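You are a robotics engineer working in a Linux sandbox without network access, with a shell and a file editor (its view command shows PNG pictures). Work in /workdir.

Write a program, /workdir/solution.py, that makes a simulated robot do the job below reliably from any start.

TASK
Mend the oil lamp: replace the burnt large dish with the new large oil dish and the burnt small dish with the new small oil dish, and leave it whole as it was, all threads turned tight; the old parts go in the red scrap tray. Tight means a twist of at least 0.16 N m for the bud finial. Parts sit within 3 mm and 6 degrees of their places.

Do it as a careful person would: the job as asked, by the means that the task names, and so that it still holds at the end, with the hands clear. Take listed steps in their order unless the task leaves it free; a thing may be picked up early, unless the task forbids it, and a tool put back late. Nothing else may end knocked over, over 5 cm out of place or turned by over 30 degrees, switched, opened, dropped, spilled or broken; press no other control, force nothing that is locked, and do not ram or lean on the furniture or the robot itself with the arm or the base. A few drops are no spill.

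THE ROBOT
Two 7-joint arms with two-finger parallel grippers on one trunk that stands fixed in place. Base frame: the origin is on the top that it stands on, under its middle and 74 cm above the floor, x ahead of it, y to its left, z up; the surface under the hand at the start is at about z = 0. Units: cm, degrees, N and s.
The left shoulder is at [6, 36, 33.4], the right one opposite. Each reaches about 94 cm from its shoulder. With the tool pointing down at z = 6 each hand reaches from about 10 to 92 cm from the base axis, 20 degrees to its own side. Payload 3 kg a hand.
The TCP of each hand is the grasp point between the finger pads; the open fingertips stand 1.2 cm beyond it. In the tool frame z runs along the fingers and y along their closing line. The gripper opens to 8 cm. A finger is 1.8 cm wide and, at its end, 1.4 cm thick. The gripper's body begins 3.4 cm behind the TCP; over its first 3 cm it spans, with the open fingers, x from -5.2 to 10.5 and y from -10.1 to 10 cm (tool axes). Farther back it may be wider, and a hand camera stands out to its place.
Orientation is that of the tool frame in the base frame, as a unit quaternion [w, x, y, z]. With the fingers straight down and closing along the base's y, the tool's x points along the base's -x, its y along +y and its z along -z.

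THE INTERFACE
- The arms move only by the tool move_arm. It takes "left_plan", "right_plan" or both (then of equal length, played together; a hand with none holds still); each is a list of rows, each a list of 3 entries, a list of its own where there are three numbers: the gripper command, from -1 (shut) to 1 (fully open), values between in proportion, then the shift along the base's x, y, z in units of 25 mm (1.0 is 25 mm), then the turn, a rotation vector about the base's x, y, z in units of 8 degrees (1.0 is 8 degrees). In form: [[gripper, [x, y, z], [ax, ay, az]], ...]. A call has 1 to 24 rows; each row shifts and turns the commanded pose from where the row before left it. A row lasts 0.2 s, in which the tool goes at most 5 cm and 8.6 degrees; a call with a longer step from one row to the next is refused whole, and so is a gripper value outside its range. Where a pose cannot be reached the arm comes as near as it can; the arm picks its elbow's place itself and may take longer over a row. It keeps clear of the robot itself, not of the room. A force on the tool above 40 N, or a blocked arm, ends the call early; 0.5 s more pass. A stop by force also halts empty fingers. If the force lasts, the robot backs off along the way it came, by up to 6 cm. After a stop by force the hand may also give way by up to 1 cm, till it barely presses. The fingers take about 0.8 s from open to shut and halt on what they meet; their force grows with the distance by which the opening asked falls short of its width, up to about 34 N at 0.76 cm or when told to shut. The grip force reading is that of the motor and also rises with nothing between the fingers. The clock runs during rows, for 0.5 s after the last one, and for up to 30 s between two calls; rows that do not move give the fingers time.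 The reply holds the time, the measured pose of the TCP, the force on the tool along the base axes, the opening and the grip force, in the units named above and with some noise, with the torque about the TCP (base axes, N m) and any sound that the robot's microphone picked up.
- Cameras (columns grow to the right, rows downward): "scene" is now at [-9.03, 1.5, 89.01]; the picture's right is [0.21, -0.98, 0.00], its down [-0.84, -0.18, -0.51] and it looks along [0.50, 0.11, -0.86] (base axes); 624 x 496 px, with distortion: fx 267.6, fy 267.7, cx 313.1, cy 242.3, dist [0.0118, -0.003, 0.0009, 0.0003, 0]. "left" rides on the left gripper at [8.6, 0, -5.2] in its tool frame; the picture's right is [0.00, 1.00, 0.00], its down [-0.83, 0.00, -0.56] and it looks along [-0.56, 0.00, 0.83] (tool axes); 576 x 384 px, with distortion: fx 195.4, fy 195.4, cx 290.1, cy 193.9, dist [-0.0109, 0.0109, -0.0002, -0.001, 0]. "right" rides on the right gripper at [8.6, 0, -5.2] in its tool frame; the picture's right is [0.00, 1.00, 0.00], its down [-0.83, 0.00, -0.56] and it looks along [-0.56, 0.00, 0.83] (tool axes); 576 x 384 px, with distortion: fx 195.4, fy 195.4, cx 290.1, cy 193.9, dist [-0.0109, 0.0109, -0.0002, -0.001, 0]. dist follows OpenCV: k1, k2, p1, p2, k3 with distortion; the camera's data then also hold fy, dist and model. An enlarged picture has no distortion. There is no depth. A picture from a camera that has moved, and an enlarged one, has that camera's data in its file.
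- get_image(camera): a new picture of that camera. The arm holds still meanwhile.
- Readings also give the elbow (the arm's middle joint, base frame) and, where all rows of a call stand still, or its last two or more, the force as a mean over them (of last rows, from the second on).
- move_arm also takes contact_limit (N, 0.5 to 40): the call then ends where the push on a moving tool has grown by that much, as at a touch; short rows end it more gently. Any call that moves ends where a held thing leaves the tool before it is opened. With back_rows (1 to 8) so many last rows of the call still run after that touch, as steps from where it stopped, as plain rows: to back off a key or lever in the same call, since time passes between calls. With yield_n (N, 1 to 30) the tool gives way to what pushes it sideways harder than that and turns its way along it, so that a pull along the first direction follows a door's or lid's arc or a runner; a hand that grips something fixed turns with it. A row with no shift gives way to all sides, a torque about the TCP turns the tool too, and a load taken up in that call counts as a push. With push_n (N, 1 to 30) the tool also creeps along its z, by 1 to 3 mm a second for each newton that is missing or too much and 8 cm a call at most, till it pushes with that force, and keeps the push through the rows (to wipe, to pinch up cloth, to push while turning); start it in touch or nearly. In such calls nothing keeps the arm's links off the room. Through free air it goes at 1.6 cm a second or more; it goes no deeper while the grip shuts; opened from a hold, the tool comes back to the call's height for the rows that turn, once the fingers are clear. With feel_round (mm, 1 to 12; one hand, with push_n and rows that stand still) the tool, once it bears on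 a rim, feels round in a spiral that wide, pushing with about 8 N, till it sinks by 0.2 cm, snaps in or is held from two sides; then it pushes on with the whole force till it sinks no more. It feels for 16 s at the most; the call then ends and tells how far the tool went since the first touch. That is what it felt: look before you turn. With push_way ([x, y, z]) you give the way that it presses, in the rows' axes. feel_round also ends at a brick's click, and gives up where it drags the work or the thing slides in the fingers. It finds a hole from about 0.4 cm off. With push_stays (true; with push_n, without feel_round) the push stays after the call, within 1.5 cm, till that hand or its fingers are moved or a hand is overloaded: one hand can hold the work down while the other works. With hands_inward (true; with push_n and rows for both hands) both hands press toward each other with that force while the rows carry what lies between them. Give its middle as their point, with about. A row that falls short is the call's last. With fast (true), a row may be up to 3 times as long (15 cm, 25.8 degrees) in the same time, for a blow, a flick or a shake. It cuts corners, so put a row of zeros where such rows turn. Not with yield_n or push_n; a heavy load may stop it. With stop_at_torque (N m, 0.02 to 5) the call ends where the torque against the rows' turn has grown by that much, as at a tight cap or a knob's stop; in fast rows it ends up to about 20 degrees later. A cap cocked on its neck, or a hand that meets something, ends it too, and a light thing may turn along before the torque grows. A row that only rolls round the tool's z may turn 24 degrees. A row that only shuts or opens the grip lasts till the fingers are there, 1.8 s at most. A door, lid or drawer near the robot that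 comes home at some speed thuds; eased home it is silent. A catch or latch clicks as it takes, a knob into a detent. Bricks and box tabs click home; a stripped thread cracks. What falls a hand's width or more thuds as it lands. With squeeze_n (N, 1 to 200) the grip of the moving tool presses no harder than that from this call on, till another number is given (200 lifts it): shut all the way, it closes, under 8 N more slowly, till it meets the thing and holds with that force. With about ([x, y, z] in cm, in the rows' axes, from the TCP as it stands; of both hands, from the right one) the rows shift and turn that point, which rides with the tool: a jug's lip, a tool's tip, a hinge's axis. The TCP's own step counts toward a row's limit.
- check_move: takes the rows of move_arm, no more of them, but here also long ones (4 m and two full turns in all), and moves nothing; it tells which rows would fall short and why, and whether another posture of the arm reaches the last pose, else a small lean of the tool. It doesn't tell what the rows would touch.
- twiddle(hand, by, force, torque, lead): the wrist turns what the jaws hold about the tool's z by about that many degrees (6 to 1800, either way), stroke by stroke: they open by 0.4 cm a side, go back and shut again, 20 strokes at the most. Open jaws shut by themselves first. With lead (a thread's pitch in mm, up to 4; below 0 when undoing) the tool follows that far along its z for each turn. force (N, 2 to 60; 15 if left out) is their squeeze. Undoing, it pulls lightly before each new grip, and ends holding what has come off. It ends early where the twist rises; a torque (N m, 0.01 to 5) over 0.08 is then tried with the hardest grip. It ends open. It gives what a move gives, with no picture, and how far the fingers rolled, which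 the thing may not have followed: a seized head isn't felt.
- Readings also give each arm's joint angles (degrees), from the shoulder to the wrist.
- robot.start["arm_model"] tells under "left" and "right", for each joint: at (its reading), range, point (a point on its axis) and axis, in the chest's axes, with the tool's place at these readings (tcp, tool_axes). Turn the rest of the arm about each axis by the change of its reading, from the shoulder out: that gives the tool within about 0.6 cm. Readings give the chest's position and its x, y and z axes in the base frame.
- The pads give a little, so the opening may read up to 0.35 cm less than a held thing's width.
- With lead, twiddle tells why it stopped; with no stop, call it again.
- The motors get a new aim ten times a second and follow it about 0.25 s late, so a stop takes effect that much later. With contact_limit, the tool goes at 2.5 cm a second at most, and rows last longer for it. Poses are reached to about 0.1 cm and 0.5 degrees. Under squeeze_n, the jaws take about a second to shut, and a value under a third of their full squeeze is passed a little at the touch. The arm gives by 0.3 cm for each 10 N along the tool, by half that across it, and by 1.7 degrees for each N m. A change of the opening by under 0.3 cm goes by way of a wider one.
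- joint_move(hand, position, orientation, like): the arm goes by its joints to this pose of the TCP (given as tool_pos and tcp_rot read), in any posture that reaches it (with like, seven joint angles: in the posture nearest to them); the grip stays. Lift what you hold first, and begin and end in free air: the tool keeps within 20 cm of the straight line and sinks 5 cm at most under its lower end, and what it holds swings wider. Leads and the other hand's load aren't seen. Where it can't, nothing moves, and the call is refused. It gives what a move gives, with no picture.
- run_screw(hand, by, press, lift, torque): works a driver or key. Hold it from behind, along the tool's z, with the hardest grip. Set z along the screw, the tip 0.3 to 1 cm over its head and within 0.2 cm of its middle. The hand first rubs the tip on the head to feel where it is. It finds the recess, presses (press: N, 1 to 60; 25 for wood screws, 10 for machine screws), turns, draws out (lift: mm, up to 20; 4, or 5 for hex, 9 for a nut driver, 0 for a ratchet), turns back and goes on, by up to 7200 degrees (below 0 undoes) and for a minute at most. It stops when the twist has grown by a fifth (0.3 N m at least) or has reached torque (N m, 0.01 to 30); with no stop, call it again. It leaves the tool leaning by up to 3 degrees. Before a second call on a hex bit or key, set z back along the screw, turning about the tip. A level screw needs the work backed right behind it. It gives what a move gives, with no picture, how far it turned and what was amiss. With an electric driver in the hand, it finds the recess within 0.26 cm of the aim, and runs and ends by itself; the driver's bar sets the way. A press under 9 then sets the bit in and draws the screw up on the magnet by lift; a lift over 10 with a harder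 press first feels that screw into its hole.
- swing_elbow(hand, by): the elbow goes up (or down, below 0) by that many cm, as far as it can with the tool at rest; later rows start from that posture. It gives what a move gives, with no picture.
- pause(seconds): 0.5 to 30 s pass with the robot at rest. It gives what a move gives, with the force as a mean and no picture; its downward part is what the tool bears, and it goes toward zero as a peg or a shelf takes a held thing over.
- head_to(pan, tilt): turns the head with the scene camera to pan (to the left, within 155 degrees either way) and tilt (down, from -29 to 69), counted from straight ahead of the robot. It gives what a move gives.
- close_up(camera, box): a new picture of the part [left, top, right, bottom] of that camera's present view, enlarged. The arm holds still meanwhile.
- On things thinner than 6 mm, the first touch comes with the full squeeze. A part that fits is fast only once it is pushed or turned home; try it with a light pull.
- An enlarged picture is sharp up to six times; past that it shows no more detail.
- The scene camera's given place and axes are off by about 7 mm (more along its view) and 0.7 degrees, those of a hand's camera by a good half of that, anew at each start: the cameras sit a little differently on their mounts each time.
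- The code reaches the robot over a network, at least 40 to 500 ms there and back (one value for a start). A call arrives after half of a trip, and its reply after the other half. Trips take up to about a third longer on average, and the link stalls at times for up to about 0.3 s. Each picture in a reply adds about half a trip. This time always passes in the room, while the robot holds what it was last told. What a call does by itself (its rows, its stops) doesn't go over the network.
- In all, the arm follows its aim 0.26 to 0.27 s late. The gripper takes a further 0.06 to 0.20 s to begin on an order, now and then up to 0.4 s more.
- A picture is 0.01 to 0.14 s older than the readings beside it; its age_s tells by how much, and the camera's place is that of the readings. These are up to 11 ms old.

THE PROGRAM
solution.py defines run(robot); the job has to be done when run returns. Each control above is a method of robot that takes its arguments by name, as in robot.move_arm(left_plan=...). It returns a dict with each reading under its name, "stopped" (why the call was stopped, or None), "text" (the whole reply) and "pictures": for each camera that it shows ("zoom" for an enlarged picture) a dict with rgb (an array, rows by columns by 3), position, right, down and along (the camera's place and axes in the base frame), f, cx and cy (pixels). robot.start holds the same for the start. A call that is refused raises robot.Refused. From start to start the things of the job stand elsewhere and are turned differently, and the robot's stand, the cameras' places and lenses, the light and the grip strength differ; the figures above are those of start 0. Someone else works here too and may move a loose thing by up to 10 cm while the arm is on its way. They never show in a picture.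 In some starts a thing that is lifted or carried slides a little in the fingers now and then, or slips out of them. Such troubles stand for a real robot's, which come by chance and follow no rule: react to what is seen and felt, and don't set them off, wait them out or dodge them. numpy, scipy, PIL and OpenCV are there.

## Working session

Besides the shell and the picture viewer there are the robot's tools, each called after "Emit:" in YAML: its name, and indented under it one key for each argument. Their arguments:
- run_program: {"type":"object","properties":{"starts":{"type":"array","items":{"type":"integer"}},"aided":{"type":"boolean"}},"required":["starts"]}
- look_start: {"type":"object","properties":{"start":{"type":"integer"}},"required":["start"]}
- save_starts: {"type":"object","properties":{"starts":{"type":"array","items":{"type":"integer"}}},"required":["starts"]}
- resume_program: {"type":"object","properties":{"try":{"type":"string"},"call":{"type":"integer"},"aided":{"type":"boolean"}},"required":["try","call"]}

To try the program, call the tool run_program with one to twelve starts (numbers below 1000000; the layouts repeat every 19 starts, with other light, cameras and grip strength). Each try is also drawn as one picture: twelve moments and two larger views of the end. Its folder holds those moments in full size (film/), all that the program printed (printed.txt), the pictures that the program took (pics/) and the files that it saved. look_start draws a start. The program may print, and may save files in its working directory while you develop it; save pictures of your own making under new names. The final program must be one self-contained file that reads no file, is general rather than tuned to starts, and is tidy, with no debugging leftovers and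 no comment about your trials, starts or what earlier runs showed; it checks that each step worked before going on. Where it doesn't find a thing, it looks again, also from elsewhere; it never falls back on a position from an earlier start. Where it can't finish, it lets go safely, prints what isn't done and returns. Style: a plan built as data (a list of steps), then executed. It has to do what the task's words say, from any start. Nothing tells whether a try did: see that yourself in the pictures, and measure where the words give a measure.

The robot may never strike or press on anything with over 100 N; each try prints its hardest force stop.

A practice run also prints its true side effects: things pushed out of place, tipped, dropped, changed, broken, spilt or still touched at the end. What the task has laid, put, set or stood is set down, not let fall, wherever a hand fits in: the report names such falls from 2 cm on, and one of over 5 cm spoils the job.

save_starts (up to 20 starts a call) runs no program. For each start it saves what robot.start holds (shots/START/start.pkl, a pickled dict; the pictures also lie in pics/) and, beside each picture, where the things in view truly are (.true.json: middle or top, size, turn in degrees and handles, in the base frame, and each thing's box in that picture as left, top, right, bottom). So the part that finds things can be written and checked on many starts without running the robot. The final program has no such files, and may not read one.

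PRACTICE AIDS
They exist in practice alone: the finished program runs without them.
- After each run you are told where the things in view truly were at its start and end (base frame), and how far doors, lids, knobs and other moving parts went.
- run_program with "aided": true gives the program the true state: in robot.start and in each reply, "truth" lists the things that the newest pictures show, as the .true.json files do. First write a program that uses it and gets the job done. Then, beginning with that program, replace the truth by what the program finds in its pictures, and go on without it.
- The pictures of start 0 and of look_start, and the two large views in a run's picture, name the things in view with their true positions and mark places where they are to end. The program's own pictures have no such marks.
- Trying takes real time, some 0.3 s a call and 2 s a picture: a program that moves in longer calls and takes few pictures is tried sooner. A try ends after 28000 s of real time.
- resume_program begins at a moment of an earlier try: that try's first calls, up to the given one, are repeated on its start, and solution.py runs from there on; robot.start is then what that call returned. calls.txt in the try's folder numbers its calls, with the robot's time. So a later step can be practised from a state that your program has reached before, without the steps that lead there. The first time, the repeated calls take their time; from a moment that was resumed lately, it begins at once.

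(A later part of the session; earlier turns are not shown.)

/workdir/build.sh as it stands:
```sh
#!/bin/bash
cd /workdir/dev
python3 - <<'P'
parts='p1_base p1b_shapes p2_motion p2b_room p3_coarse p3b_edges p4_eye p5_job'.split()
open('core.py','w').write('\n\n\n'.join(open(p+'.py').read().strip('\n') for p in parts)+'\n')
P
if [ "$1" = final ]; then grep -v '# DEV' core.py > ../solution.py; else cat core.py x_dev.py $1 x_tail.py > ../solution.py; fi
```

View /tmp/t3009.png

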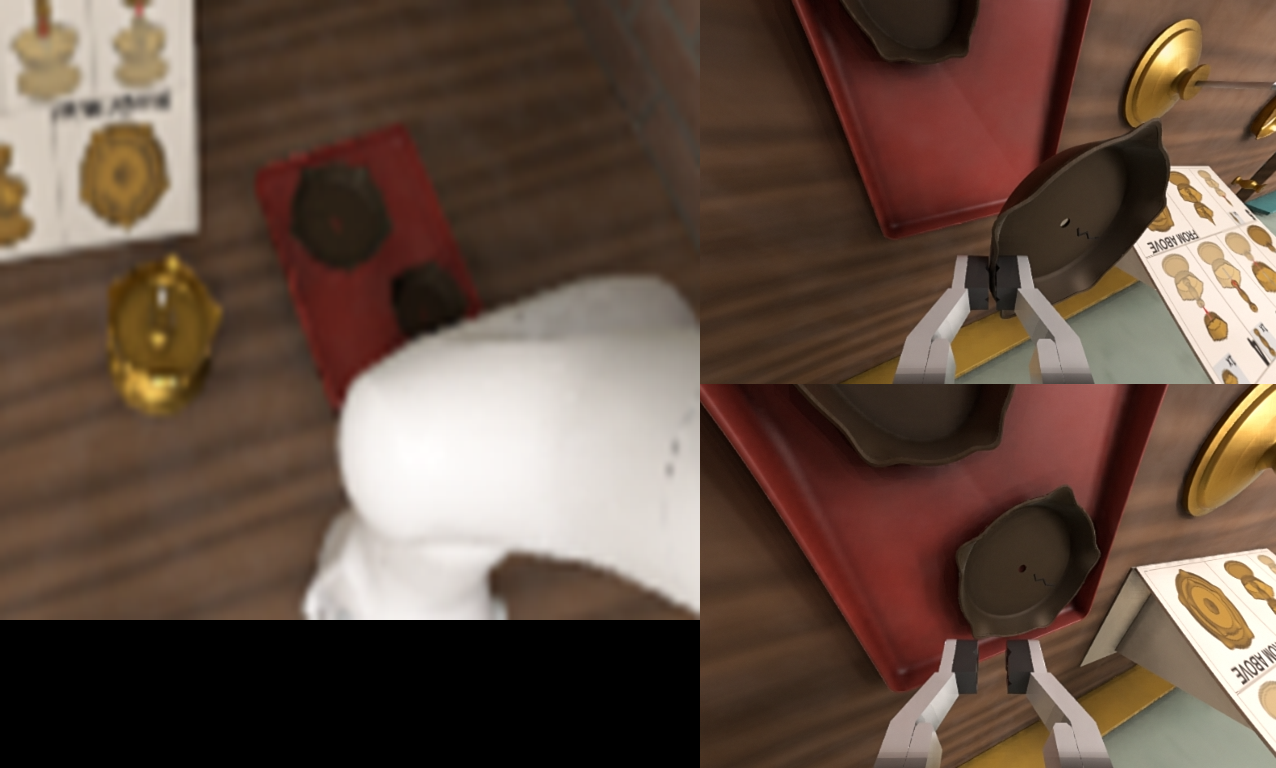

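```bash
cd /workdir && ./build.sh && tail -30 solution.py && cat tr.sh
```

```text
    pickle.dump([(q.name,q.place,q.pose) for q in parts],open(f'f{view.number:03d}.pkl','wb'))
    print(f'   v{view.number} {p.name} {p.place} sup {support([view],parts,scene):.2f} {support([view],[p],scene):.2f}',versus(view,p))
def report_tray(view,old,new,before,score):
    t=view.truth.get('red scrap tray');c=t['centre'][:2] if t else old[:2,3];y=t['yaw'] if t else bearing(old[:3,0])
    print('   tray',before,old[:2,3]-c,round(wrap(bearing(old[:3,0])-y,180)),'->',round(score,2),new[:2,3]-c,round(wrap(bearing(new[:3,0])-y,180)))
def dump_find(views,guess,known,places):
    pickle.dump(dict(views=[v.number for v in views],guess=(guess.name,guess.pose),known=[(q.name,q.place,q.pose) for q in known],places=places),open(f'find{views[0].number:03d}.pkl','wb'))
    print(f'   FIND v{views[0].number} {guess.name} n {len(places)} sup {support(views,[guess],known+[guess]):.2f}',guess.middle(),versus(max(views,key=lambda v:NAMES[guess.name] in v.truth),guess))
def log_angles(A,reply):
    import sys,os
    if os.environ.get('MOCK'): return
    n=A.chain.solve(A.pose[None])[2];P=A.chain.forward(np.vstack([n,A.angles]))[0][:,3]
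    f=sys._getframe(2);names=[]
    while f and len(names)<3: names.append(f.f_code.co_name);f=f.f_back
    with open('angles.txt','a') as o: print(A.clock,A.name,A.pose[:3,3].round(),A.angles.round().astype(int),'dq',int(np.abs(n[0]-A.angles)[:6].max()),'de',round(length(P[0]-P[1]),1),*names[1:],file=o)
STATES=[0]
def dump_state(J):
    STATES[0]+=1
    if STATES[0]>6: return
    pickle.dump(dict(parts=[(p.name,p.place,p.pose,p.measured) for p in J.room.parts],walls=J.room.walls,leaflet=J.room.leaflet,tray=J.room.tray,spots=J.spots,spouts=J.spouts,
      arms=[dict(pose=a.pose,aim=a.aim,angles=a.angles,width=a.width,opening=a.opening,load=a.load and a.load.name,hold=a.hold,grasp=a.grasp and (a.grasp.poses,a.grasp.opening,a.grasp.thickness),shunned=a.shunned,error=J.eyes[a].error,cal=J.eyes[a].calibrated) for a in J.arms]),open(f'state{STATES[0]}.pkl','wb'))

_run=run
def run(robot):
    import contextlib,traceback
    with open('log.txt','w',buffering=1) as f, contextlib.redirect_stdout(f):
        try: _run(robot)
        except Exception: traceback.print_exc(file=f)
    L=open('log.txt').read().strip().split('\n')
    print(sum(l.startswith('Trouble') for l in L),'troubles /',L[-1][:90],__import__('resource').getrusage(0).ru_maxrss//1000,'MB')
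#!/bin/bash
for d in /workdir/runs/$1*; do echo "#### $(basename $d)"; grep -v "posture\|bulge" $d/log.txt | grep -E -B${2:-1} "^Trouble|FIND|Traceback|Error|Not done" | grep -v '^--' | sed -E 's/ +/ /g; s/stopped in row [0-9]+ \((left|right) hand\)://; s/; the commanded.*//' | cut -c1-130; done
```

Emit:
run_program:
  starts: [3000,3003,3006,3010,3012,3013,3014,3015,3016,3017,3018,3019]
  aided: false

```text
start 3000: the program ran to its end; ended at 624 s after 403 calls; force stops 0; side effects: none; picture: runs/055_start3000/film.png
truly, at the start (base frame, cm): oil lamp foot middle [28.7, -18.9, 5.7], turned -109.0 degrees; large oil dish middle [16.8, -2.5, 1.0], turned -173.0 degrees; small oil dish middle [29.7, 19.8, 1.0], turned 165.0 degrees; bud finial middle [28.7, -18.9, 13.5], turned -109.0 degrees; burnt large dish middle [28.4, -18.8, 5.4], turned -109.0 degrees; burnt small dish middle [28.5, -18.8, 11.3], turned -109.0 degrees; scrap top [29.0, -51.0, 0.4], turned -90.0 degrees; leaflet middle [56.3, -19.6, 13.3], turned -99.0 degrees; red scrap tray middle [29.0, -51.0, 1.1], turned -90.0 degrees
truly, at the end (base frame, cm): oil lamp foot middle [28.7, -18.9, 5.7], turned -109.0 degrees; large oil dish middle [28.4, -18.8, 5.4], turned -109.0 degrees; small oil dish middle [28.7, -18.7, 11.3], turned 179.0 degrees; bud finial middle [28.7, -18.9, 13.5], turned 99.0 degrees; burnt large dish middle [34.5, -49.1, 1.4], turned 115.0 degrees; burnt small dish middle [21.9, -54.5, 1.4], turned -156.0 degrees; red scrap tray middle [29.0, -51.0, 1.1], turned -90.0 degrees
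1 troubles / The lamp is mended. 263 MB

start 3003: the program ran to its end; ended at 609 s after 378 calls; force stops 0; side effects: none; picture: runs/055_start3003/film.png
truly, at the start (base frame, cm): oil lamp foot middle [37.8, -13.3, 5.7], turned -52.0 degrees; large oil dish middle [22.0, 3.3, 1.0], turned 88.0 degrees; lamp stem middle [37.8, -13.3, 7.5], turned -52.0 degrees; small oil dish middle [7.0, 20.0, 1.0], turned 108.0 degrees; bud finial middle [37.8, -13.3, 13.5], turned -52.0 degrees; burnt large dish middle [37.6, -13.5, 5.4], turned -52.0 degrees; burnt small dish middle [37.6, -13.4, 11.3], turned -52.0 degrees; scrap top [56.6, -36.8, 0.4], turned -45.0 degrees; red scrap tray middle [56.6, -36.8, 1.1], turned -45.0 degrees; leaflet middle [63.0, -0.1, 13.3], turned -42.0 degrees
truly, at the end (base frame, cm): oil lamp foot middle [37.9, -13.0, 5.7], turned -46.0 degrees; large oil dish middle [38.3, -13.0, 5.4], turned 92.0 degrees; lamp stem middle [38.0, -13.0, 7.5], turned -46.0 degrees; small oil dish middle [38.2, -12.9, 11.3], turned 93.0 degrees; bud finial middle [37.9, -13.0, 13.5], turned 9.0 degrees; burnt large dish middle [59.8, -33.2, 1.4], turned -40.0 degrees; burnt small dish middle [48.8, -39.3, 1.4], turned -9.0 degrees; scrap top [56.6, -36.8, 0.4], turned -45.0 degrees
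0 troubles / The lamp is mended. 240 MB

start 3006: the program ran to its end; ended at 675 s after 427 calls; force stops 0; side effects: none; picture: runs/055_start3006/film.png
truly, at the start (base frame, cm): oil lamp foot middle [32.6, -17.4, 5.7], turned -85.0 degrees; large oil dish middle [17.0, 0.7, 1.0], turned -45.0 degrees; lamp stem middle [32.6, -17.4, 7.5], turned -85.0 degrees; small oil dish middle [9.1, 19.4, 1.0], turned -156.0 degrees; bud finial middle [32.6, -17.4, 13.5], turned -85.0 degrees; burnt large dish middle [32.3, -17.4, 5.4], turned -85.0 degrees; burnt small dish middle [32.4, -17.4, 11.3], turned -85.0 degrees; scrap top [56.6, -36.8, 0.4], turned -45.0 degrees; leaflet middle [64.5, 0.2, 13.3], turned -44.0 degrees; red scrap tray middle [56.6, -36.8, 1.1], turned -45.0 degrees
truly, at the end (base frame, cm): oil lamp foot middle [32.6, -17.3, 5.7], turned -85.0 degrees; large oil dish middle [32.4, -17.3, 5.4], turned -84.0 degrees; lamp stem middle [32.7, -17.3, 7.5], turned -98.0 degrees; small oil dish middle [32.5, -17.1, 11.3], turned -157.0 degrees; bud finial middle [32.6, -17.3, 13.5], turned -14.0 degrees; burnt large dish middle [61.4, -34.4, 1.4], turned -39.0 degrees; burnt small dish middle [48.8, -38.8, 1.4], turned -84.0 degrees; scrap top [56.6, -36.8, 0.4], turned -45.0 degrees
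1 troubles / The lamp is mended. 240 MB

start 3010: the program ran to its end; ended at 581 s after 335 calls; force stops 0; side effects: none; picture: runs/055_start3010/film.png
truly, at the start (base frame, cm): oil lamp foot middle [28.8, -21.3, 5.7], turned -60.0 degrees; large oil dish middle [13.0, -12.5, 1.0], turned 142.0 degrees; lamp stem middle [28.8, -21.3, 7.5], turned -60.0 degrees; small oil dish middle [27.5, 6.5, 1.0], turned 141.0 degrees; bud finial middle [28.8, -21.3, 13.5], turned -60.0 degrees; burnt large dish middle [28.5, -21.4, 5.4], turned -60.0 degrees; burnt small dish middle [28.6, -21.4, 11.3], turned -60.0 degrees; scrap top [56.6, -36.8, 0.4], turned -45.0 degrees; leaflet middle [59.3, -2.4, 13.3], turned -48.0 degrees; red scrap tray middle [56.6, -36.8, 1.1], turned -45.0 degrees
truly, at the end (base frame, cm): oil lamp foot middle [28.8, -21.3, 5.7], turned -60.0 degrees; large oil dish middle [29.2, -21.4, 5.4], turned 84.0 degrees; lamp stem middle [28.8, -21.4, 7.5], turned -53.0 degrees; small oil dish middle [29.0, -21.5, 11.3], turned 84.0 degrees; bud finial middle [28.8, -21.3, 13.5], turned 3.0 degrees; burnt large dish middle [60.0, -33.4, 1.4], turned -39.0 degrees; burnt small dish middle [51.8, -41.9, 1.4], turned -54.0 degrees; scrap top [56.6, -36.8, 0.4], turned -45.0 degrees; red scrap tray middle [56.6, -36.8, 1.1], turned -45.0 degrees
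0 troubles / The lamp is mended. 240 MB

start 3012: the program ran to its end; ended at 548 s after 355 calls; force stops 0; side effects: none; picture: runs/055_start3012/film.png
truly, at the start (base frame, cm): oil lamp foot middle [19.3, -10.0, 5.7], turned -85.0 degrees; large oil dish middle [18.4, 11.6, 1.0], turned -69.0 degrees; small oil dish middle [29.6, 35.1, 1.0], turned -119.0 degrees; bud finial middle [19.3, -10.0, 13.5], turned -85.0 degrees; burnt large dish middle [19.0, -10.0, 5.4], turned -85.0 degrees; burnt small dish middle [19.0, -10.0, 11.3], turned -85.0 degrees; scrap top [34.0, -36.0, 0.4], turned -90.0 degrees; leaflet middle [61.6, 0.6, 13.3], turned -73.0 degrees; red scrap tray middle [34.0, -36.0, 1.1], turned -90.0 degrees
truly, at the end (base frame, cm): oil lamp foot middle [19.3, -10.0, 5.7], turned -85.0 degrees; large oil dish middle [19.2, -10.2, 5.4], turned -13.0 degrees; small oil dish middle [19.2, -10.2, 11.3], turned -12.0 degrees; bud finial middle [19.3, -10.0, 13.5], turned -65.0 degrees; burnt large dish middle [39.0, -38.7, 1.4], turned -9.0 degrees; burnt small dish middle [27.1, -32.2, 1.4], turned -100.0 degrees; scrap top [34.0, -36.0, 0.4], turned -90.0 degrees; red scrap tray middle [34.0, -36.0, 1.1], turned -90.0 degrees
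0 troubles / The lamp is mended. 252 MB

start 3013: the program ran to its end; ended at 578 s after 331 calls; force stops 0; side effects: none; picture: runs/055_start3013/film.png
truly, at the start (base frame, cm): oil lamp foot middle [46.7, -17.5, 5.7], turned -119.0 degrees; large oil dish middle [51.2, 8.9, 1.0], turned 109.0 degrees; lamp stem middle [46.7, -17.5, 7.5], turned -119.0 degrees; small oil dish middle [36.2, 30.0, 1.0], turned -91.0 degrees; bud finial middle [46.7, -17.5, 13.5], turned -119.0 degrees; burnt large dish middle [46.4, -17.4, 5.4], turned -119.0 degrees; burnt small dish middle [46.5, -17.4, 11.3], turned -119.0 degrees; scrap top [39.0, -51.0, 0.4], turned -90.0 degrees; leaflet middle [69.6, -29.7, 13.3], turned -96.0 degrees; red scrap tray middle [39.0, -51.0, 1.1], turned -90.0 degrees
truly, at the end (base frame, cm): oil lamp foot middle [46.7, -17.6, 5.7], turned -119.0 degrees; large oil dish middle [46.9, -17.9, 5.4], turned 25.0 degrees; lamp stem middle [46.7, -17.6, 7.5], turned -122.0 degrees; small oil dish middle [46.5, -17.8, 11.3], turned -48.0 degrees; bud finial middle [46.7, -17.6, 13.5], turned 3.0 degrees; burnt large dish middle [43.6, -51.0, 1.4], turned -141.0 degrees; burnt small dish middle [31.8, -47.9, 1.4], turned -51.0 degrees; scrap top [39.0, -51.0, 0.4], turned -90.0 degrees; red scrap tray middle [39.0, -51.0, 1.1], turned -90.0 degrees
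0 troubles / The lamp is mended. 259 MB

start 3014: the program ran to its end; ended at 564 s after 360 calls; force stops 0; side effects: none; picture: runs/055_start3014/film.png
truly, at the start (base frame, cm): oil lamp foot middle [50.9, 13.3, 5.7], turned -100.0 degrees; large oil dish middle [19.9, 10.4, 1.0], turned 17.0 degrees; lamp stem middle [50.9, 13.3, 7.5], turned -100.0 degrees; small oil dish middle [34.8, 42.4, 1.0], turned -32.0 degrees; bud finial middle [50.9, 13.3, 13.5], turned -100.0 degrees; burnt large dish middle [50.6, 13.4, 5.4], turned -100.0 degrees; burnt small dish middle [50.7, 13.3, 11.3], turned -100.0 degrees; scrap top [39.0, -21.0, 0.4], turned -90.0 degrees; leaflet middle [69.7, 9.4, 13.3], turned -91.0 degrees
truly, at the end (base frame, cm): oil lamp foot middle [50.9, 13.3, 5.7], turned -99.0 degrees; large oil dish middle [50.7, 13.1, 5.4], turned -28.0 degrees; lamp stem middle [50.9, 13.3, 7.5], turned -107.0 degrees; small oil dish middle [50.7, 13.1, 11.3], turned -28.0 degrees; bud finial middle [50.9, 13.3, 13.5], turned 42.0 degrees; burnt large dish middle [43.8, -21.1, 1.4], turned -96.0 degrees; burnt small dish middle [31.8, -24.6, 1.4], turned -126.0 degrees; scrap top [39.0, -21.0, 0.4], turned -90.0 degrees; red scrap tray middle [39.0, -21.0, 1.1], turned -90.0 degrees
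2 troubles / The lamp is mended. 247 MB

start 3015: the program ran to its end; ended at 544 s after 348 calls; force stops 0; side effects: none; picture: runs/055_start3015/film.png
truly, at the start (base frame, cm): oil lamp foot middle [39.7, -9.9, 5.7], turned -14.0 degrees; large oil dish middle [20.0, -15.8, 1.0], turned -46.0 degrees; lamp stem middle [39.7, -9.9, 7.5], turned -14.0 degrees; small oil dish middle [16.7, 12.2, 1.0], turned -98.0 degrees; bud finial middle [39.7, -9.9, 13.5], turned -14.0 degrees; burnt large dish middle [39.6, -10.2, 5.4], turned -14.0 degrees; burnt small dish middle [39.7, -10.1, 11.3], turned -14.0 degrees; scrap top [56.6, -36.8, 0.4], turned -45.0 degrees; leaflet middle [55.9, 4.9, 13.3], turned -46.0 degrees; red scrap tray middle [56.6, -36.8, 1.1], turned -45.0 degrees
truly, at the end (base frame, cm): oil lamp foot middle [39.7, -9.9, 5.7], turned -15.0 degrees; large oil dish middle [39.6, -9.5, 5.4], turned -159.0 degrees; lamp stem middle [39.7, -9.9, 7.5], turned -69.0 degrees; small oil dish middle [39.4, -9.8, 11.3], turned -86.0 degrees; bud finial middle [39.7, -9.9, 13.5], turned 162.0 degrees; burnt large dish middle [59.8, -33.2, 1.4], turned -57.0 degrees; burnt small dish middle [49.2, -39.3, 1.4], turned 5.0 degrees; scrap top [56.6, -36.8, 0.4], turned -45.0 degrees; leaflet middle [55.9, 4.9, 13.3], turned -46.0 degrees
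0 troubles / The lamp is mended. 242 MB

start 3016: the program ran to its end; ended at 812 s after 516 calls; force stops 0; side effects: none; picture: runs/055_start3016/film.png
truly, at the start (base frame, cm): oil lamp foot middle [39.9, -32.4, 5.7], turned -81.0 degrees; large oil dish middle [24.6, -14.8, 1.0], turned 174.0 degrees; lamp stem middle [39.9, -32.4, 7.5], turned -81.0 degrees; small oil dish middle [17.2, 6.6, 1.0], turned 40.0 degrees; bud finial middle [39.9, -32.4, 13.5], turned -81.0 degrees; burnt large dish middle [39.6, -32.4, 5.4], turned -81.0 degrees; burnt small dish middle [39.7, -32.4, 11.3], turned -81.0 degrees; scrap top [34.0, -56.0, 0.4], turned -90.0 degrees; red scrap tray middle [34.0, -56.0, 1.1], turned -90.0 degrees; leaflet middle [58.6, -31.5, 13.3], turned -89.0 degrees
truly, at the end (base frame, cm): oil lamp foot middle [39.9, -32.4, 5.7], turned -81.0 degrees; large oil dish middle [39.8, -32.2, 5.4], turned -154.0 degrees; lamp stem middle [39.9, -32.4, 7.5], turned -88.0 degrees; small oil dish middle [39.8, -32.3, 11.3], turned -153.0 degrees; bud finial middle [39.9, -32.4, 13.5], turned 13.0 degrees; burnt large dish middle [38.9, -56.2, 1.4], turned -69.0 degrees; burnt small dish middle [27.1, -59.8, 1.4], turned -144.0 degrees; scrap top [34.0, -56.0, 0.4], turned -90.0 degrees; red scrap tray middle [34.0, -56.0, 1.1], turned -90.0 degrees
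5 troubles / The lamp is mended. 256 MB

start 3017: the program ran to its end; ended at 744 s after 390 calls; force stops 0; side effects: none; picture: runs/055_start3017/film.png
truly, at the start (base frame, cm): oil lamp foot middle [25.4, -27.2, 5.7], turned -52.0 degrees; large oil dish middle [19.8, -4.4, 1.0], turned 29.0 degrees; lamp stem middle [25.4, -27.2, 7.5], turned -52.0 degrees; small oil dish middle [37.5, 22.9, 1.0], turned -161.0 degrees; bud finial middle [25.4, -27.2, 13.5], turned -52.0 degrees; burnt large dish middle [25.1, -27.4, 5.4], turned -52.0 degrees; burnt small dish middle [25.2, -27.4, 11.3], turned -52.0 degrees; scrap top [34.0, -56.0, 0.4], turned -90.0 degrees; leaflet middle [55.6, -22.7, 13.3], turned -95.0 degrees; red scrap tray middle [34.0, -56.0, 1.1], turned -90.0 degrees
truly, at the end (base frame, cm): oil lamp foot middle [25.3, -27.3, 5.7], turned -52.0 degrees; large oil dish middle [25.4, -27.6, 5.4], turned 20.0 degrees; small oil dish middle [25.2, -27.5, 11.3], turned -51.0 degrees; bud finial middle [25.3, -27.3, 13.5], turned 71.0 degrees; burnt large dish middle [39.5, -56.3, 1.4], turned -144.0 degrees; burnt small dish middle [27.3, -60.9, 1.4], turned 156.0 degrees; scrap top [34.0, -56.0, 0.4], turned -90.0 degrees; red scrap tray middle [34.0, -56.0, 1.1], turned -90.0 degrees
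0 troubles / The lamp is mended. 259 MB

start 3018: the program ran to its end; ended at 1138 s after 639 calls; force stops 0; side effects: none; picture: runs/055_start3018/film.png
truly, at the start (base frame, cm): oil lamp foot middle [21.3, -31.3, 5.7], turned -107.0 degrees; large oil dish middle [16.1, -10.5, 1.0], turned -29.0 degrees; lamp stem middle [21.3, -31.3, 7.5], turned -107.0 degrees; small oil dish middle [17.2, 8.2, 1.0], turned -49.0 degrees; bud finial middle [21.3, -31.3, 13.5], turned -107.0 degrees; burnt large dish middle [21.0, -31.2, 5.4], turned -107.0 degrees; burnt small dish middle [21.1, -31.2, 11.3], turned -107.0 degrees; leaflet middle [57.5, -33.6, 13.3], turned -89.0 degrees
truly, at the end (base frame, cm): oil lamp foot middle [21.3, -31.3, 5.7], turned -107.0 degrees; large oil dish middle [21.1, -31.6, 5.4], turned -35.0 degrees; lamp stem middle [21.3, -31.3, 7.5], turned 93.0 degrees; small oil dish middle [21.1, -31.5, 11.3], turned -35.0 degrees; bud finial middle [21.3, -31.3, 13.5], turned -112.0 degrees; burnt large dish middle [18.6, -56.5, 1.4], turned -141.0 degrees; burnt small dish middle [30.7, -56.0, 1.4], turned -171.0 degrees; red scrap tray middle [24.0, -56.0, 1.1], turned -90.0 degrees
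0 troubles / The lamp is mended. 255 MB

start 3019: the program ran to its end; ended at 569 s after 351 calls; force stops 0; side effects: none; picture: runs/055_start3019/film.png
truly, at the start (base frame, cm): oil lamp foot middle [28.7, -18.9, 5.7], turned -109.0 degrees; large oil dish middle [16.8, -2.5, 1.0], turned -173.0 degrees; lamp stem middle [28.7, -18.9, 7.5], turned -109.0 degrees; small oil dish middle [29.7, 19.8, 1.0], turned 165.0 degrees; bud finial middle [28.7, -18.9, 13.5], turned -109.0 degrees; burnt large dish middle [28.4, -18.8, 5.4], turned -109.0 degrees; burnt small dish middle [28.5, -18.8, 11.3], turned -109.0 degrees; scrap top [29.0, -51.0, 0.4], turned -90.0 degrees; leaflet middle [56.3, -19.6, 13.3], turned -99.0 degrees; red scrap tray middle [29.0, -51.0, 1.1], turned -90.0 degrees
truly, at the end (base frame, cm): oil lamp foot middle [28.7, -18.8, 5.7], turned -109.0 degrees; large oil dish middle [28.3, -18.8, 5.4], turned -109.0 degrees; small oil dish middle [28.7, -18.5, 11.3], turned 179.0 degrees; bud finial middle [28.7, -18.8, 13.5], turned -44.0 degrees; burnt large dish middle [34.4, -51.0, 1.4], turned 145.0 degrees; burnt small dish middle [22.1, -54.5, 1.4], turned -156.0 degrees; red scrap tray middle [29.0, -51.0, 1.1], turned -90.0 degrees
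0 troubles / The lamp is mended. 263 MB
```

```bash
cd /workdir; ./tr.sh 055 8
```

```text
#### 055_start3000
 in tray burnt large dish -1.0 -1.0 0.8333333333333334
== fit the new large dish 244.7 285.5
new large dish left lamp None 1.86
 v28 new large dish table sup 0.80 0.80 at [16.89 -2.72 0. ] lean 0.0 yaw 25
new large dish left lamp None 1.86
 v29 new large dish table sup 0.80 0.80 at [16.88 -2.73 0. ] lean 0.0 yaw 25
 at grip F [ 0.9 -0.4 -0.7] w 1.27 
 STOP left 308.5  the held thing left the tool
Trouble: the new large dish slipped out of the left hand
 lead 1.0 [16.32 -2.4 ] last [16.85 -2.69 5.95]
 FIND v30 new large dish n 578 sup 0.90 [16.74 -2.47 1.02] at [16.74 -2.47 0.02] lean 0.1 yaw 23
#### 055_start3003
#### 055_start3006
 camera right [0.01 0.02 0.01] [-0.04 -0.09 0.01] [0.87, 0.86, 0.88, 0.86]
 v40 stem lamp sup 0.87 0.91 at [ 32.69 -17.28 4.7 ] lean 0.0 yaw 0
 v44 new small dish table sup 0.90 0.90 at [ 9.28 19.21 0. ] lean 0.0 yaw 42
new small dish right lamp None 1.86
 v45 new small dish table sup 0.84 0.84 at [ 9.3 19.22 0. ] lean 0.0 yaw 42
 at grip F [0.2 0. 0. ] w 1.28 
 v46 new small dish hand sup 0.84 0.84 at [ 9.48 19.23 5.02] lean 1.1 yaw 41
 STOP right 426.3  the held thing left the tool
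Trouble: the new small dish slipped out of the right hand
 lead 1.0 [18.15 17.87] last [19.32 3.13 13.47]
 FIND v47 new small dish n 578 sup 0.91 [18.4 18.13 1.01] at [18.41 18.14 0.01] lean 0.4 yaw 35
#### 055_start3010
#### 055_start3012
#### 055_start3013
#### 055_start3014
 v36 stem hand sup 0.93 0.93 at [50.71 13.32 13.37] lean 0.1 yaw 72
 v37 stem hand sup 0.86 0.86 at [50.71 13.3 13.37] lean 0.2 yaw 72
 STOP left 336.5  the force on the tool changed by as much as was asked
 lower 0.69 F [-0.3 0.7 -1.8] w 2.57 : the force on the tool changed 
 STOP left 338.9  the force on the tool changed by as much as was asked
 lower 0.64 F [-0.8 0.3 -2.3] w 2.57 : the force on the tool changed 
 STOP left 341.4  the force on the tool changed by as much as was asked
 lower 0.66 F [ 1.6 0.2 -1.6] w 2.57 : the force on the tool changed 
Trouble: the stem does not go over the rod
 v46 new small dish hand sup 0.84 0.84 at [50.82 13.35 15.19] lean 0.6 yaw 26
 v47 new small dish hand sup 0.83 0.83 at [50.81 13.33 15.16] lean 0.6 yaw 26
 STOP left 390.2  the force on the tool changed by as much as was asked
 lower 0.65 F [ 0.1 0.1 -1. ] w 0.32 : the force on the tool changed 
 STOP left 393.6  the force on the tool changed by as much as was asked
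 lower 0.59 F [-0.5 0.3 -0.6] w 0.32 : the force on the tool changed 
 STOP left 396.0  the force on the tool changed by as much as was asked
 lower 0.58 F [-0.1 0.4 -0.1] w 0.32 : the force on the tool changed 
Trouble: the new small dish does not go over the rod
#### 055_start3015
#### 055_start3016
 tray 0 [0. 0.] 0 -> 0.59 [0. 0.] 0
 v24 burnt large dish hand sup 0.87 0.87 at [ 38.99 -54.13 5.56] lean 0.4 yaw 27
 STOP right 287.2  the force on the tool changed by as much as was asked
 lower 0.95 F [-0.3 -0.3 0.2] w 0.24 ): the force on the tool changed
 STOP right 289.7  the force on the tool changed by as much as was asked
 lower 0.96 F [0.2 0.5 0.3] w 0.24 ): the force on the tool changed
 STOP right 292.1  the force on the tool changed by as much as was asked
 lower 0.96 F [0.5 0.4 0. ] w 0.24 ): the force on the tool changed
Trouble: the burnt large dish does not go all the way down
 v46 new small dish hand sup 0.86 0.86 at [ 39.79 -32.64 15.11] lean 0.7 yaw 45
 v47 new small dish hand sup 0.74 0.74 at [ 39.76 -32.62 15.1 ] lean 0.8 yaw 45
 STOP left 429.0  the force on the tool changed by as much as was asked
 lower 0.75 F [-0.1 0.3 -0.5] w 0.3 : the force on the tool changed 
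 STOP left 431.4  the force on the tool changed by as much as was asked
 lower 0.73 F [-1. 0.2 0.3] w 0.3 : the force on the tool changed 
 STOP left 434.1  the force on the tool changed by as much as was asked
 lower 0.69 F [0. 0.7 0.1] w 0.3 : the force on the tool changed 
Trouble: the new small dish does not go over the rod
 v49 new small dish hand sup 0.81 0.81 at [ 39.66 -32.53 15.16] lean 3.3 yaw 43
 v50 new small dish hand sup 0.76 0.76 at [ 39.64 -32.54 15.14] lean 3.7 yaw 43
 STOP left 445.4  the force on the tool changed by as much as was asked
 lower 0.62 F [0.5 1.3 0.8] w 0.26 : the force on the tool changed 
 STOP left 448.7  the force on the tool changed by as much as was asked
 lower 0.63 F [0.7 1. 0.3] w 0.26 : the force on the tool changed 
 STOP left 451.1  the force on the tool changed by as much as was asked
 lower 0.58 F [-1.7 0.9 -1.7] w 0.26 : the force on the tool changed 
Trouble: the new small dish does not go over the rod
 STOP left 462.2  the force on the tool changed by as much as was asked
 lower 1.50 F [-0.2 0. -1. ] w 0.26 ): the force on the tool changed
 STOP left 464.6  the force on the tool changed by as much as was asked
 lower 1.47 F [0. 0.4 0.2] w 0.26 : the force on the tool changed 
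 STOP left 466.9  the force on the tool changed by as much as was asked
 lower 1.47 F [0.4 0.6 0.9] w 0.26 : the force on the tool changed 
 lead 1.0 [30.25 -2.7 ] last [30.04 -3.08 1.07]
 FIND v51 new small dish n 578 sup 0.92 [30.06 -3.17 1.02] at [30.06 -3.18 0.02] lean 0.4 yaw 17
new small dish left lamp None 1.86
 camera left [-0.04 0.01 0.02] [ 0.09 0.07 -0.01] [0.86, 0.88, 0.88, 0.84]
 v55 stem lamp sup 0.86 0.92 at [ 39.98 -32.43 4.7 ] lean 0.0 yaw 0
 v59 new small dish table sup 0.87 0.87 at [30.08 -3.12 0. ] lean 0.0 yaw 17
 at grip F [0. 0.3 0.7] w 1.25 
 v60 new small dish hand sup 0.87 0.87 at [30.27 -3.28 4.85] lean 1.6 yaw 16
 STOP left 556.2  the held thing left the tool
Trouble: the new small dish slipped out of the left hand
 lead 1.0 [ 29.66 -11.74] last [30.53 -6.73 11.83]
 FIND v61 new small dish n 578 sup 0.90 [ 29.53 -12.26 0.98] at [ 29.53 -12.26 -0.02] lean 0.3 yaw 20
 v71 finial table sup 0.86 0.86 at [53.98 5.98 0. ] lean 0.0 yaw 72
 at grip F [-0.5 0.4 -0.3] w 3.6 
 v72 finial hand sup 0.89 0.89 at [53.99 6.13 5.02] lean 1.1 yaw 72
 v73 new small dish lamp sup 0.79 0.85 at [ 39.99 -32.51 10.3 ] lean 0.0 yaw 45
 v74 finial hand sup 0.87 0.87 at [ 39.88 -32.55 15.72] lean 1.2 yaw 30
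 v75 finial hand sup 0.88 0.88 at [ 39.88 -32.54 15.72] lean 1.2 yaw 30
 STOP left 670.7  the force on the tool changed by as much as was asked
 lower 0.52 F [ 2.1 -0.6 -0.6] w 2.41 : the force on the tool changed 
Trouble: the finial does not go all the way down
#### 055_start3017
#### 055_start3018
#### 055_start3019
```

```bash
cd /workdir && grep -v "posture\|bulge" runs/055_start3003/log.txt | sed -E 's/ +/ /g; s/stopped in row [0-9]+ \((left|right) hand\)://; s/; the commanded.*//' | cut -c1-120 | sed -n '/stand the finial/,/screw the finial on/p'
```

```text
== stand the finial aside 147.6 14.7
 v9 finial hand sup 0.89 0.89 at [ 35.89 -33.09 4.85] lean 1.4 yaw 42
 STOP left 158.3  the force on the tool changed by as much as was asked
 lower 0.38 F [-0.9 -0.3 -0.4] w 2.45 ): the force on the tool changed
 v10 finial table sup 0.88 0.88 at [ 36.07 -33.01 0. ] lean 0.0 yaw 42
== put the burnt small dish in the tray 161.2 14.7
burnt small dish right tray None 3.0
 v11 burnt small dish lamp sup 0.79 0.73 at [ 37.97 -13.05 10.3 ] lean 0.0 yaw 8
 at grip F [ 0.4 -0.1 -0.1] w 1.28 
 v12 burnt small dish hand sup 0.78 0.78 at [ 38.06 -13.11 15.27] lean 0.2 yaw 6
 tray 0 [0. 0.] 0 -> 0.92 [ 0.69 -0.23] 1
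 v14 burnt small dish hand sup 0.81 0.81 at [ 48.84 -39.11 5.37] lean 1.4 yaw 47
 STOP right 200.3  the force on the tool changed by as much as was asked
 lower 0.37 F [-0.1 0.1 0.5] w 0.35 d): the force on the tool change
 v15 burnt small dish tray sup 0.82 0.82 at [ 48.95 -39. 0.4 ] lean 0.0 yaw 45
 in tray burnt small dish -1.0 -1.0 1.0
== stand the stem aside 169.1 203.2
stem left table None 3.0
 v17 stem lamp sup 0.91 0.93 at [ 37.9 -13.04 4.7 ] lean 0.0 yaw 0
 at grip F [-0.3 -0.6 -0.6] w 4.25 
 v18 stem hand sup 0.92 0.92 at [ 38.11 -13.07 13.35] lean 0.1 yaw 72
 v19 stem hand sup 0.95 0.95 at [ 21.06 -14.74 5.3 ] lean 0.5 yaw 0
 STOP left 236.7  the force on the tool changed by as much as was asked
 lower 0.35 F [-0.9 0.3 1.3] w 2.58 ): the force on the tool changed
 v20 stem table sup 0.96 0.96 at [ 20.89 -14.97 0. ] lean 0.0 yaw 0
== put the burnt large dish in the tray 239.6 216.2
burnt large dish right tray None 3.0
 v21 burnt large dish lamp sup 0.88 0.82 at [ 37.93 -13.07 4.4 ] lean 0.0 yaw 8
 at grip F [0.2 0.4 0. ] w 1.26 
 v22 burnt large dish hand sup 0.83 0.83 at [ 38.09 -13.03 13.34] lean 0.2 yaw 8
 tray 0 [0. 0.] 0 -> 0.48 [0. 0.] 0
 v24 burnt large dish hand sup 0.83 0.83 at [ 60.05 -33.01 5.41] lean 0.1 yaw 15
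 STOP right 280.5  the force on the tool changed by as much as was asked
 lower 0.34 F [-0.8 -0.5 -0.9] w 0.38 d): the force on the tool change
 v25 burnt large dish tray sup 0.80 0.80 at [ 60.01 -33.02 0.4 ] lean 0.0 yaw 15
 in tray burnt large dish -1.0 -0.6666666666666666 0.6666666666666666
== fit the new large dish 245.3 283.4
new large dish left lamp None 1.86
 v27 new large dish table sup 0.89 0.89 at [21.64 3.34 0. ] lean 0.0 yaw 70
 at grip F [ 0.5 -0.4 0.3] w 1.25 
 v28 new large dish hand sup 0.90 0.90 at [21.54 3.25 5.01] lean 0.4 yaw 71
 v29 foot lamp sup 0.81 0.81 at [ 37.89 -12.96 0. ] lean 0.0 yaw 0
 v30 new large dish hand sup 0.92 0.92 at [ 38.05 -12.94 13. ] lean 0.7 yaw 2
 v31 new large dish hand sup 0.82 0.82 at [ 38.06 -12.93 12.98] lean 0.9 yaw 2
 lower -0.11 F [-0.2 -0.3 -1.1] w 0.3 
 STOP left 326.2  the force on the tool changed by as much as was asked
 lower 0.35 F [ 0.4 -0.3 -0.9] w 0.3 ): the force on the tool changed
 v32 new large dish lamp sup 0.87 0.84 at [ 37.87 -13.01 4.4 ] lean 0.0 yaw 3
== fit the stem 329.6 293.6
stem left lamp None 1.93
 v33 stem table sup 0.96 0.96 at [ 20.86 -14.97 0. ] lean 0.0 yaw 0
 at grip F [ 0.3 -0.4 -0.6] w 4.2 
 v34 stem hand sup 0.95 0.95 at [ 20.83 -14.93 4.93] lean 0.4 yaw 72
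 v35 new large dish lamp sup 0.84 0.81 at [ 37.87 -12.99 4.4 ] lean 0.0 yaw 2
 v36 stem hand sup 0.93 0.93 at [ 37.77 -12.99 13.33] lean 0.4 yaw 72
 v37 stem hand sup 0.84 0.84 at [ 37.77 -12.99 13.33] lean 0.3 yaw 72
 lower -0.09 F [ 0.4 0.4 -1.8] w 2.71 
 STOP left 362.6  the force on the tool changed by as much as was asked
 lower 0.32 F [-0.9 1. -1. ] w 2.68 ): the force on the tool changed
 v38 stem lamp sup 0.89 0.94 at [ 37.97 -12.99 4.7 ] lean 0.0 yaw 72
== fit the new small dish 365.9 338.4
new small dish right lamp None 1.48
 camera right [ 0.11 -0.04 0.01] [-0.16 -0.44 0.11] [0.84, 0.89, 0.8, 0.81]
 v39 stem lamp sup 0.84 0.87 at [ 37.97 -13.02 4.7 ] lean 0.0 yaw 72
 v43 new small dish table sup 0.90 0.90 at [ 6.89 19.88 0. ] lean 0.0 yaw 18
new small dish right lamp None 1.66
 v44 new small dish table sup 0.88 0.88 at [ 6.89 19.87 0. ] lean 0.0 yaw 18
 at grip F [-0.2 0.2 0.3] w 1.27 
 v45 new small dish hand sup 0.86 0.86 at [ 6.82 19.77 4.89] lean 0.5 yaw 19
 v46 stem lamp sup 0.86 0.90 at [ 38.07 -13.07 4.7 ] lean 0.0 yaw 72
 v47 new small dish hand sup 0.81 0.81 at [ 37.99 -13.14 15.32] lean 0.4 yaw 2
 v48 new small dish hand sup 0.76 0.76 at [ 37.98 -13.13 15.3 ] lean 0.3 yaw 2
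 lower -0.14 F [ 0.2 -2.2 -0.2] w 0.37 
 STOP right 442.7  the force on the tool changed by as much as was asked
 lower 0.37 F [-0.5 -1. 0.1] w 0.37 ): the force on the tool changed
 v49 new small dish lamp sup 0.80 0.80 at [ 37.99 -12.94 10.3 ] lean 0.0 yaw 3
== screw the finial on tight 412.1 445.8
```

```bash
cd /workdir && f(){ grep -v "posture\|bulge" $1 | sed -E 's/ +/ /g; s/stopped in row [0-9]+ \((left|right) hand\)://; s/; the commanded.*//' | cut -c1-140; }; f runs/055_start3003/log.txt | sed -n '1,/stand the finial/p'; f runs/055_start3003/log.txt | sed -n '/screw the finial on/,$p'; echo; echo =========3016; f runs/055_start3016/log.txt | sed -n '/fit the new large/,$p' | grep -v STOP
```

```text
== see how the hand cameras sit 0.0 0.0
 pads left [0.2 0.09 1. ] 0.92
 pads right [-0.25 0.43 -0.05] 0.89
== find the lamp, the new dishes and the tray 0.9 2.0
 spot leaflet 0.96 [62.72 -0.72] 46 True
 spot tray 0.92 [ 55.72 -37.24] 135 True
 spot lamp 0.93 [ 37.8 -14. ] 0 True
 spot new large dish 1.0 [21.55 2.65] 0 True
 spot new small dish 1.0 [ 6.7 19.5] 0 True
 camera left [ 0.04 0.01 -0.01] [ 0.02 -0.07 0.1 ] [0.87, 0.87, 0.86, 0.87]
 v3 finial lamp sup 0.87 0.86 at [ 37.8 -13.23 10.6 ] lean 0.0 yaw 0
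== unscrew the finial 38.2 14.7
 v7 finial lamp sup 0.87 0.89 at [ 37.76 -13.21 10.6 ] lean 0.0 yaw 0
 v7 finial lamp sup 0.87 0.87 at [ 37.77 -13.21 10.6 ] lean 0.0 yaw 0
 undo 0.00 F [ 3.5 -5.5 0. ] w 2.42 
 undo 0.06 F [ 2.1 -5.4 -0.8] w 2.45 
 undo 0.12 F [ 7.2 2. -2.3] w 2.45 
 undo 0.19 F [ 8.6 0.4 -0.5] w 2.45 
 undo 0.25 F [7.4 5.3 0.3] w 2.44 
 undo 0.31 F [1. 8.1 0.3] w 2.45 
 undo 0.38 F [4.2 6.5 0.1] w 2.44 
 undo 0.44 F [4. 6. 1.9] w 2.41 
 undo 0.50 F [ 5.3 8.3 -1.7] w 2.43 
 STOP left 132.3  the force on the tool changed by as much as was asked
 undo 0.56 F [ 0.1 3.5 -1. ] w 2.45 
 v8 finial hand sup 0.88 0.88 at [ 37.86 -13.16 15.98] lean 1.3 yaw 72
== stand the finial aside 147.6 14.7
== screw the finial on tight 412.1 445.8
finial left lamp None 1.83
 v50 finial table sup 0.87 0.87 at [ 36.06 -33.03 0. ] lean 0.0 yaw 42
 at grip F [-0.2 0.4 -0.2] w 3.56 
 v51 finial hand sup 0.89 0.89 at [ 36.01 -33.03 5.05] lean 0.2 yaw 42
 v52 new small dish lamp sup 0.77 0.80 at [ 37.95 -12.88 10.3 ] lean 0.0 yaw 3
 v53 finial hand sup 0.85 0.85 at [ 38.19 -12.68 15.75] lean 0.7 yaw 72
 v54 finial hand sup 0.93 0.93 at [ 38.21 -12.68 15.75] lean 0.5 yaw 72
 STOP left 483.9  the force on the tool changed by as much as was asked
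 lower 0.30 F [ 3.7 0.3 -1.9] w 2.45 : the force on the tool changed 
 v55 finial lamp sup 0.86 0.74 at [ 37.94 -12.96 11.22] lean 0.0 yaw 1
 v56 finial lamp sup 0.87 0.79 at [ 37.97 -12.95 11.22] lean 0.0 yaw 1
 v56 finial lamp sup 0.77 0.77 at [ 37.92 -12.9 11.16] lean 0.0 yaw 0
 do 0.56 F [ 0.2 0.4 -0.1] w 2.44 
 do 0.50 F [ 2.1 -2.2 0.8] w 2.47 
 do 0.44 F [ 3.8 -7.4 -0.5] w 2.46 
 do 0.37 F [ 1.3 -4.5 0.5] w 2.47 
 do 0.31 F [ 3.2 -1.3 1.9] w 2.47 
 do 0.25 F [-6.9 1.8 1.6] w 2.43 
 do 0.19 F [ 0.6 -1.2 0.3] w 2.44 
 do 0.12 F [ 5.7 -2.4 0.6] w 2.47 
 STOP left 580.9  the torque grew by the amount asked
 do 0.06 F [ 0.3 -1.1 0.3] w 2.46 ): the torque grew by the amount
 STOP left 593.1 the twist at the wrist rose to the torque asked for []
head pan, tilt: [-13.3, 66.0]
fingers rolled: 10.0
strokes: 2
stopped: the twist at the wrist rose to the torque asked for
 v57 finial lamp sup 0.88 0.83 at [ 37.96 -12.91 10.66] lean 0.0 yaw 0
 v57 finial lamp sup 0.85 0.85 at [ 37.9 -12.92 10.6 ] lean 0.0 yaw 0
== check the tray and draw the hands back 595.9 454.1
 in tray burnt large dish -1.0 -1.0 1.0
 in tray burnt small dish -1.0 -1.0 1.0
The lamp is mended.

=========3016
== fit the new large dish 260.0 307.5
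new large dish left lamp None 1.86
 v29 new large dish table sup 0.79 0.79 at [ 24.6 -15.12 0. ] lean 0.0 yaw 12
new large dish left lamp None 1.86
 v30 new large dish table sup 0.71 0.71 at [ 24.61 -15.11 0. ] lean 0.0 yaw 12
 at grip F [0.3 0.3 0.6] w 1.24 
 v31 new large dish hand sup 0.83 0.83 at [ 24.57 -14.9 4.93] lean 1.0 yaw 11
 v32 foot lamp sup 0.83 0.83 at [ 39.98 -32.48 0. ] lean 0.0 yaw 0
 v33 new large dish hand sup 0.80 0.80 at [ 39.95 -32.43 13.16] lean 0.8 yaw 44
 v34 new large dish hand sup 0.86 0.86 at [ 39.97 -32.34 13.25] lean 0.5 yaw 45
 lower 0.66 F [-0.7 0.3 -2.3] w 0.32 : the force on the tool changed 
 lower 0.58 F [-0.2 1.8 -2.5] w 0.32 : the force on the tool changed 
 lower -0.14 F [-0.4 0.5 -1.3] w 0.32 
 lower 0.38 F [-0.3 -0.3 -1.9] w 0.32 ): the force on the tool changed
 v35 new large dish lamp sup 0.88 0.84 at [ 40. -32.52 4.4 ] lean 0.0 yaw 44
== fit the stem 354.9 314.0
stem left lamp None 3.0
 v36 stem table sup 0.94 0.94 at [63.29 18.1 0. ] lean 0.0 yaw 0
 at grip F [ 0. -1. -0.4] w 4.23 
 v37 stem hand sup 0.93 0.93 at [63.26 18.07 5.17] lean 0.2 yaw 0
 v38 new large dish lamp sup 0.83 0.82 at [ 40.05 -32.47 4.4 ] lean 0.0 yaw 45
 v39 stem hand sup 0.92 0.92 at [ 39.94 -32.52 13.23] lean 0.1 yaw 72
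 v40 stem hand sup 0.88 0.88 at [ 39.96 -32.53 13.23] lean 0.1 yaw 72
 lower -0.17 F [ 0. -0.9 -1.8] w 2.61 
 lower 5.68 F [ 0.5 0. -1.3] w 2.61 : the force on the tool changed 
 lower 0.41 F [-0.2 0.7 -2.4] w 2.61 ): the force on the tool changed
 v41 stem lamp sup 0.87 0.88 at [ 39.96 -32.41 4.7 ] lean 0.0 yaw 0
== fit the new small dish 397.3 314.0
new small dish left lamp None 1.86
 v42 new small dish table sup 0.82 0.82 at [17.1 6.78 0. ] lean 0.0 yaw 22
new small dish left lamp None 1.86
 v43 new small dish table sup 0.84 0.84 at [17.13 6.75 0. ] lean 0.0 yaw 22
 at grip F [-0.1 -0.5 -0.2] w 1.29 
 v44 new small dish hand sup 0.89 0.89 at [17.33 6.83 4.87] lean 2.7 yaw 21
 v45 stem lamp sup 0.85 0.84 at [ 39.97 -32.44 4.7 ] lean 0.0 yaw 0
 v46 new small dish hand sup 0.86 0.86 at [ 39.79 -32.64 15.11] lean 0.7 yaw 45
 v47 new small dish hand sup 0.74 0.74 at [ 39.76 -32.62 15.1 ] lean 0.8 yaw 45
 lower 0.75 F [-0.1 0.3 -0.5] w 0.3 : the force on the tool changed 
 lower 0.73 F [-1. 0.2 0.3] w 0.3 : the force on the tool changed 
 lower 0.69 F [0. 0.7 0.1] w 0.3 : the force on the tool changed 
Trouble: the new small dish does not go over the rod
 v48 stem lamp sup 0.85 0.85 at [ 39.97 -32.44 4.7 ] lean 0.0 yaw 0
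 v49 new small dish hand sup 0.81 0.81 at [ 39.66 -32.53 15.16] lean 3.3 yaw 43
 v50 new small dish hand sup 0.76 0.76 at [ 39.64 -32.54 15.14] lean 3.7 yaw 43
 lower 0.62 F [0.5 1.3 0.8] w 0.26 : the force on the tool changed 
 lower 0.63 F [0.7 1. 0.3] w 0.26 : the force on the tool changed 
 lower 0.58 F [-1.7 0.9 -1.7] w 0.26 : the force on the tool changed 
Trouble: the new small dish does not go over the rod
 lower 1.50 F [-0.2 0. -1. ] w 0.26 ): the force on the tool changed
 lower 1.47 F [0. 0.4 0.2] w 0.26 : the force on the tool changed 
 lower 1.47 F [0.4 0.6 0.9] w 0.26 : the force on the tool changed 
 lead 1.0 [30.25 -2.7 ] last [30.04 -3.08 1.07]
 FIND v51 new small dish n 578 sup 0.92 [30.06 -3.17 1.02] at [30.06 -3.18 0.02] lean 0.4 yaw 17
new small dish left lamp None 1.86
 camera left [-0.04 0.01 0.02] [ 0.09 0.07 -0.01] [0.86, 0.88, 0.88, 0.84]
 v55 stem lamp sup 0.86 0.92 at [ 39.98 -32.43 4.7 ] lean 0.0 yaw 0
 v59 new small dish table sup 0.87 0.87 at [30.08 -3.12 0. ] lean 0.0 yaw 17
 at grip F [0. 0.3 0.7] w 1.25 
 v60 new small dish hand sup 0.87 0.87 at [30.27 -3.28 4.85] lean 1.6 yaw 16
Trouble: the new small dish slipped out of the left hand
 lead 1.0 [ 29.66 -11.74] last [30.53 -6.73 11.83]
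 FIND v61 new small dish n 578 sup 0.90 [ 29.53 -12.26 0.98] at [ 29.53 -12.26 -0.02] lean 0.3 yaw 20
new small dish left lamp None 1.86
 v65 new small dish table sup 0.80 0.80 at [ 29.52 -12.18 0. ] lean 0.0 yaw 20
 at grip F [-0.1 -0.2 0.5] w 1.31 
 v66 new small dish hand sup 0.89 0.89 at [ 29.61 -12.2 4.91] lean 1.7 yaw 18
 v67 stem lamp sup 0.85 0.88 at [ 39.94 -32.46 4.7 ] lean 0.0 yaw 0
 v68 new small dish hand sup 0.86 0.86 at [ 39.74 -32.45 15.32] lean 0.9 yaw 45
 v69 new small dish hand sup 0.73 0.73 at [ 39.74 -32.49 15.29] lean 0.3 yaw 45
 lower 0.12 F [-0.5 0.6 -1.1] w 0.3 : the force on the tool changed 
 lower 0.68 F [ 1. 1.1 -0.2] w 0.3 : the force on the tool changed 
 lower 0.46 F [-0.5 -0.4 -0.6] w 0.3 : the force on the tool changed 
 v70 new small dish lamp sup 0.82 0.84 at [ 39.96 -32.56 10.3 ] lean 0.0 yaw 45
== screw the finial on tight 639.3 570.7
finial left lamp None 2.46
 v71 finial table sup 0.86 0.86 at [53.98 5.98 0. ] lean 0.0 yaw 72
 at grip F [-0.5 0.4 -0.3] w 3.6 
 v72 finial hand sup 0.89 0.89 at [53.99 6.13 5.02] lean 1.1 yaw 72
 v73 new small dish lamp sup 0.79 0.85 at [ 39.99 -32.51 10.3 ] lean 0.0 yaw 45
 v74 finial hand sup 0.87 0.87 at [ 39.88 -32.55 15.72] lean 1.2 yaw 30
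 v75 finial hand sup 0.88 0.88 at [ 39.88 -32.54 15.72] lean 1.2 yaw 30
 lower 0.52 F [ 2.1 -0.6 -0.6] w 2.41 : the force on the tool changed 
Trouble: the finial does not go all the way down
 v76 new small dish lamp sup 0.81 0.84 at [ 39.95 -32.5 10.3 ] lean 0.0 yaw 45
 v77 finial hand sup 0.89 0.89 at [ 40.05 -32.47 15.35] lean 0.7 yaw 30
 v78 finial hand sup 0.92 0.92 at [ 40.04 -32.47 15.38] lean 0.1 yaw 30
 lower 0.31 F [ 1.1 2. -1.7] w 2.41 : the force on the tool changed 
 v79 finial lamp sup 0.87 0.71 at [ 40.02 -32.49 11.22] lean 0.0 yaw 15
 v80 finial lamp sup 0.87 0.74 at [ 40.03 -32.48 11.22] lean 0.0 yaw 15
 v80 finial lamp sup 0.78 0.78 at [ 40. -32.45 11.16] lean 0.0 yaw 0
 do 0.56 F [-5.1 6.9 4.3] w 2.39 
 do 0.50 F [-5.4 7.7 3.8] w 2.41 
 do 0.44 F [-0.2 -0.7 0.6] w 2.43 
 do 0.37 F [-2.2 4.5 4.3] w 2.41 
 do 0.31 F [-6.4 6.4 1.4] w 2.44 
 do 0.25 F [-5.4 7.5 3.5] w 2.42 
 do 0.19 F [-5.2 3.2 -0.2] w 2.44 
 do 0.12 F [-3.7 0.2 -0.8] w 2.41 
 do 0.06 F [-0.6 1.1 0.1] w 2.43 : the torque grew by the amount 
head pan, tilt: [-31.1, 65.3]
fingers rolled: 11.0
strokes: 2
stopped: the twist at the wrist rose to the torque asked for
 v81 finial lamp sup 0.83 0.84 at [ 40.04 -32.43 10.66] lean 0.0 yaw 0
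 v81 finial lamp sup 0.83 0.83 at [ 40.02 -32.46 10.6 ] lean 0.0 yaw 0
== check the tray and draw the hands back 796.6 570.7
 in tray burnt large dish -1.0 -1.0 1.0
 in tray burnt small dish -0.25 -0.3333333333333333 0.3333333333333333
The lamp is mended.
```

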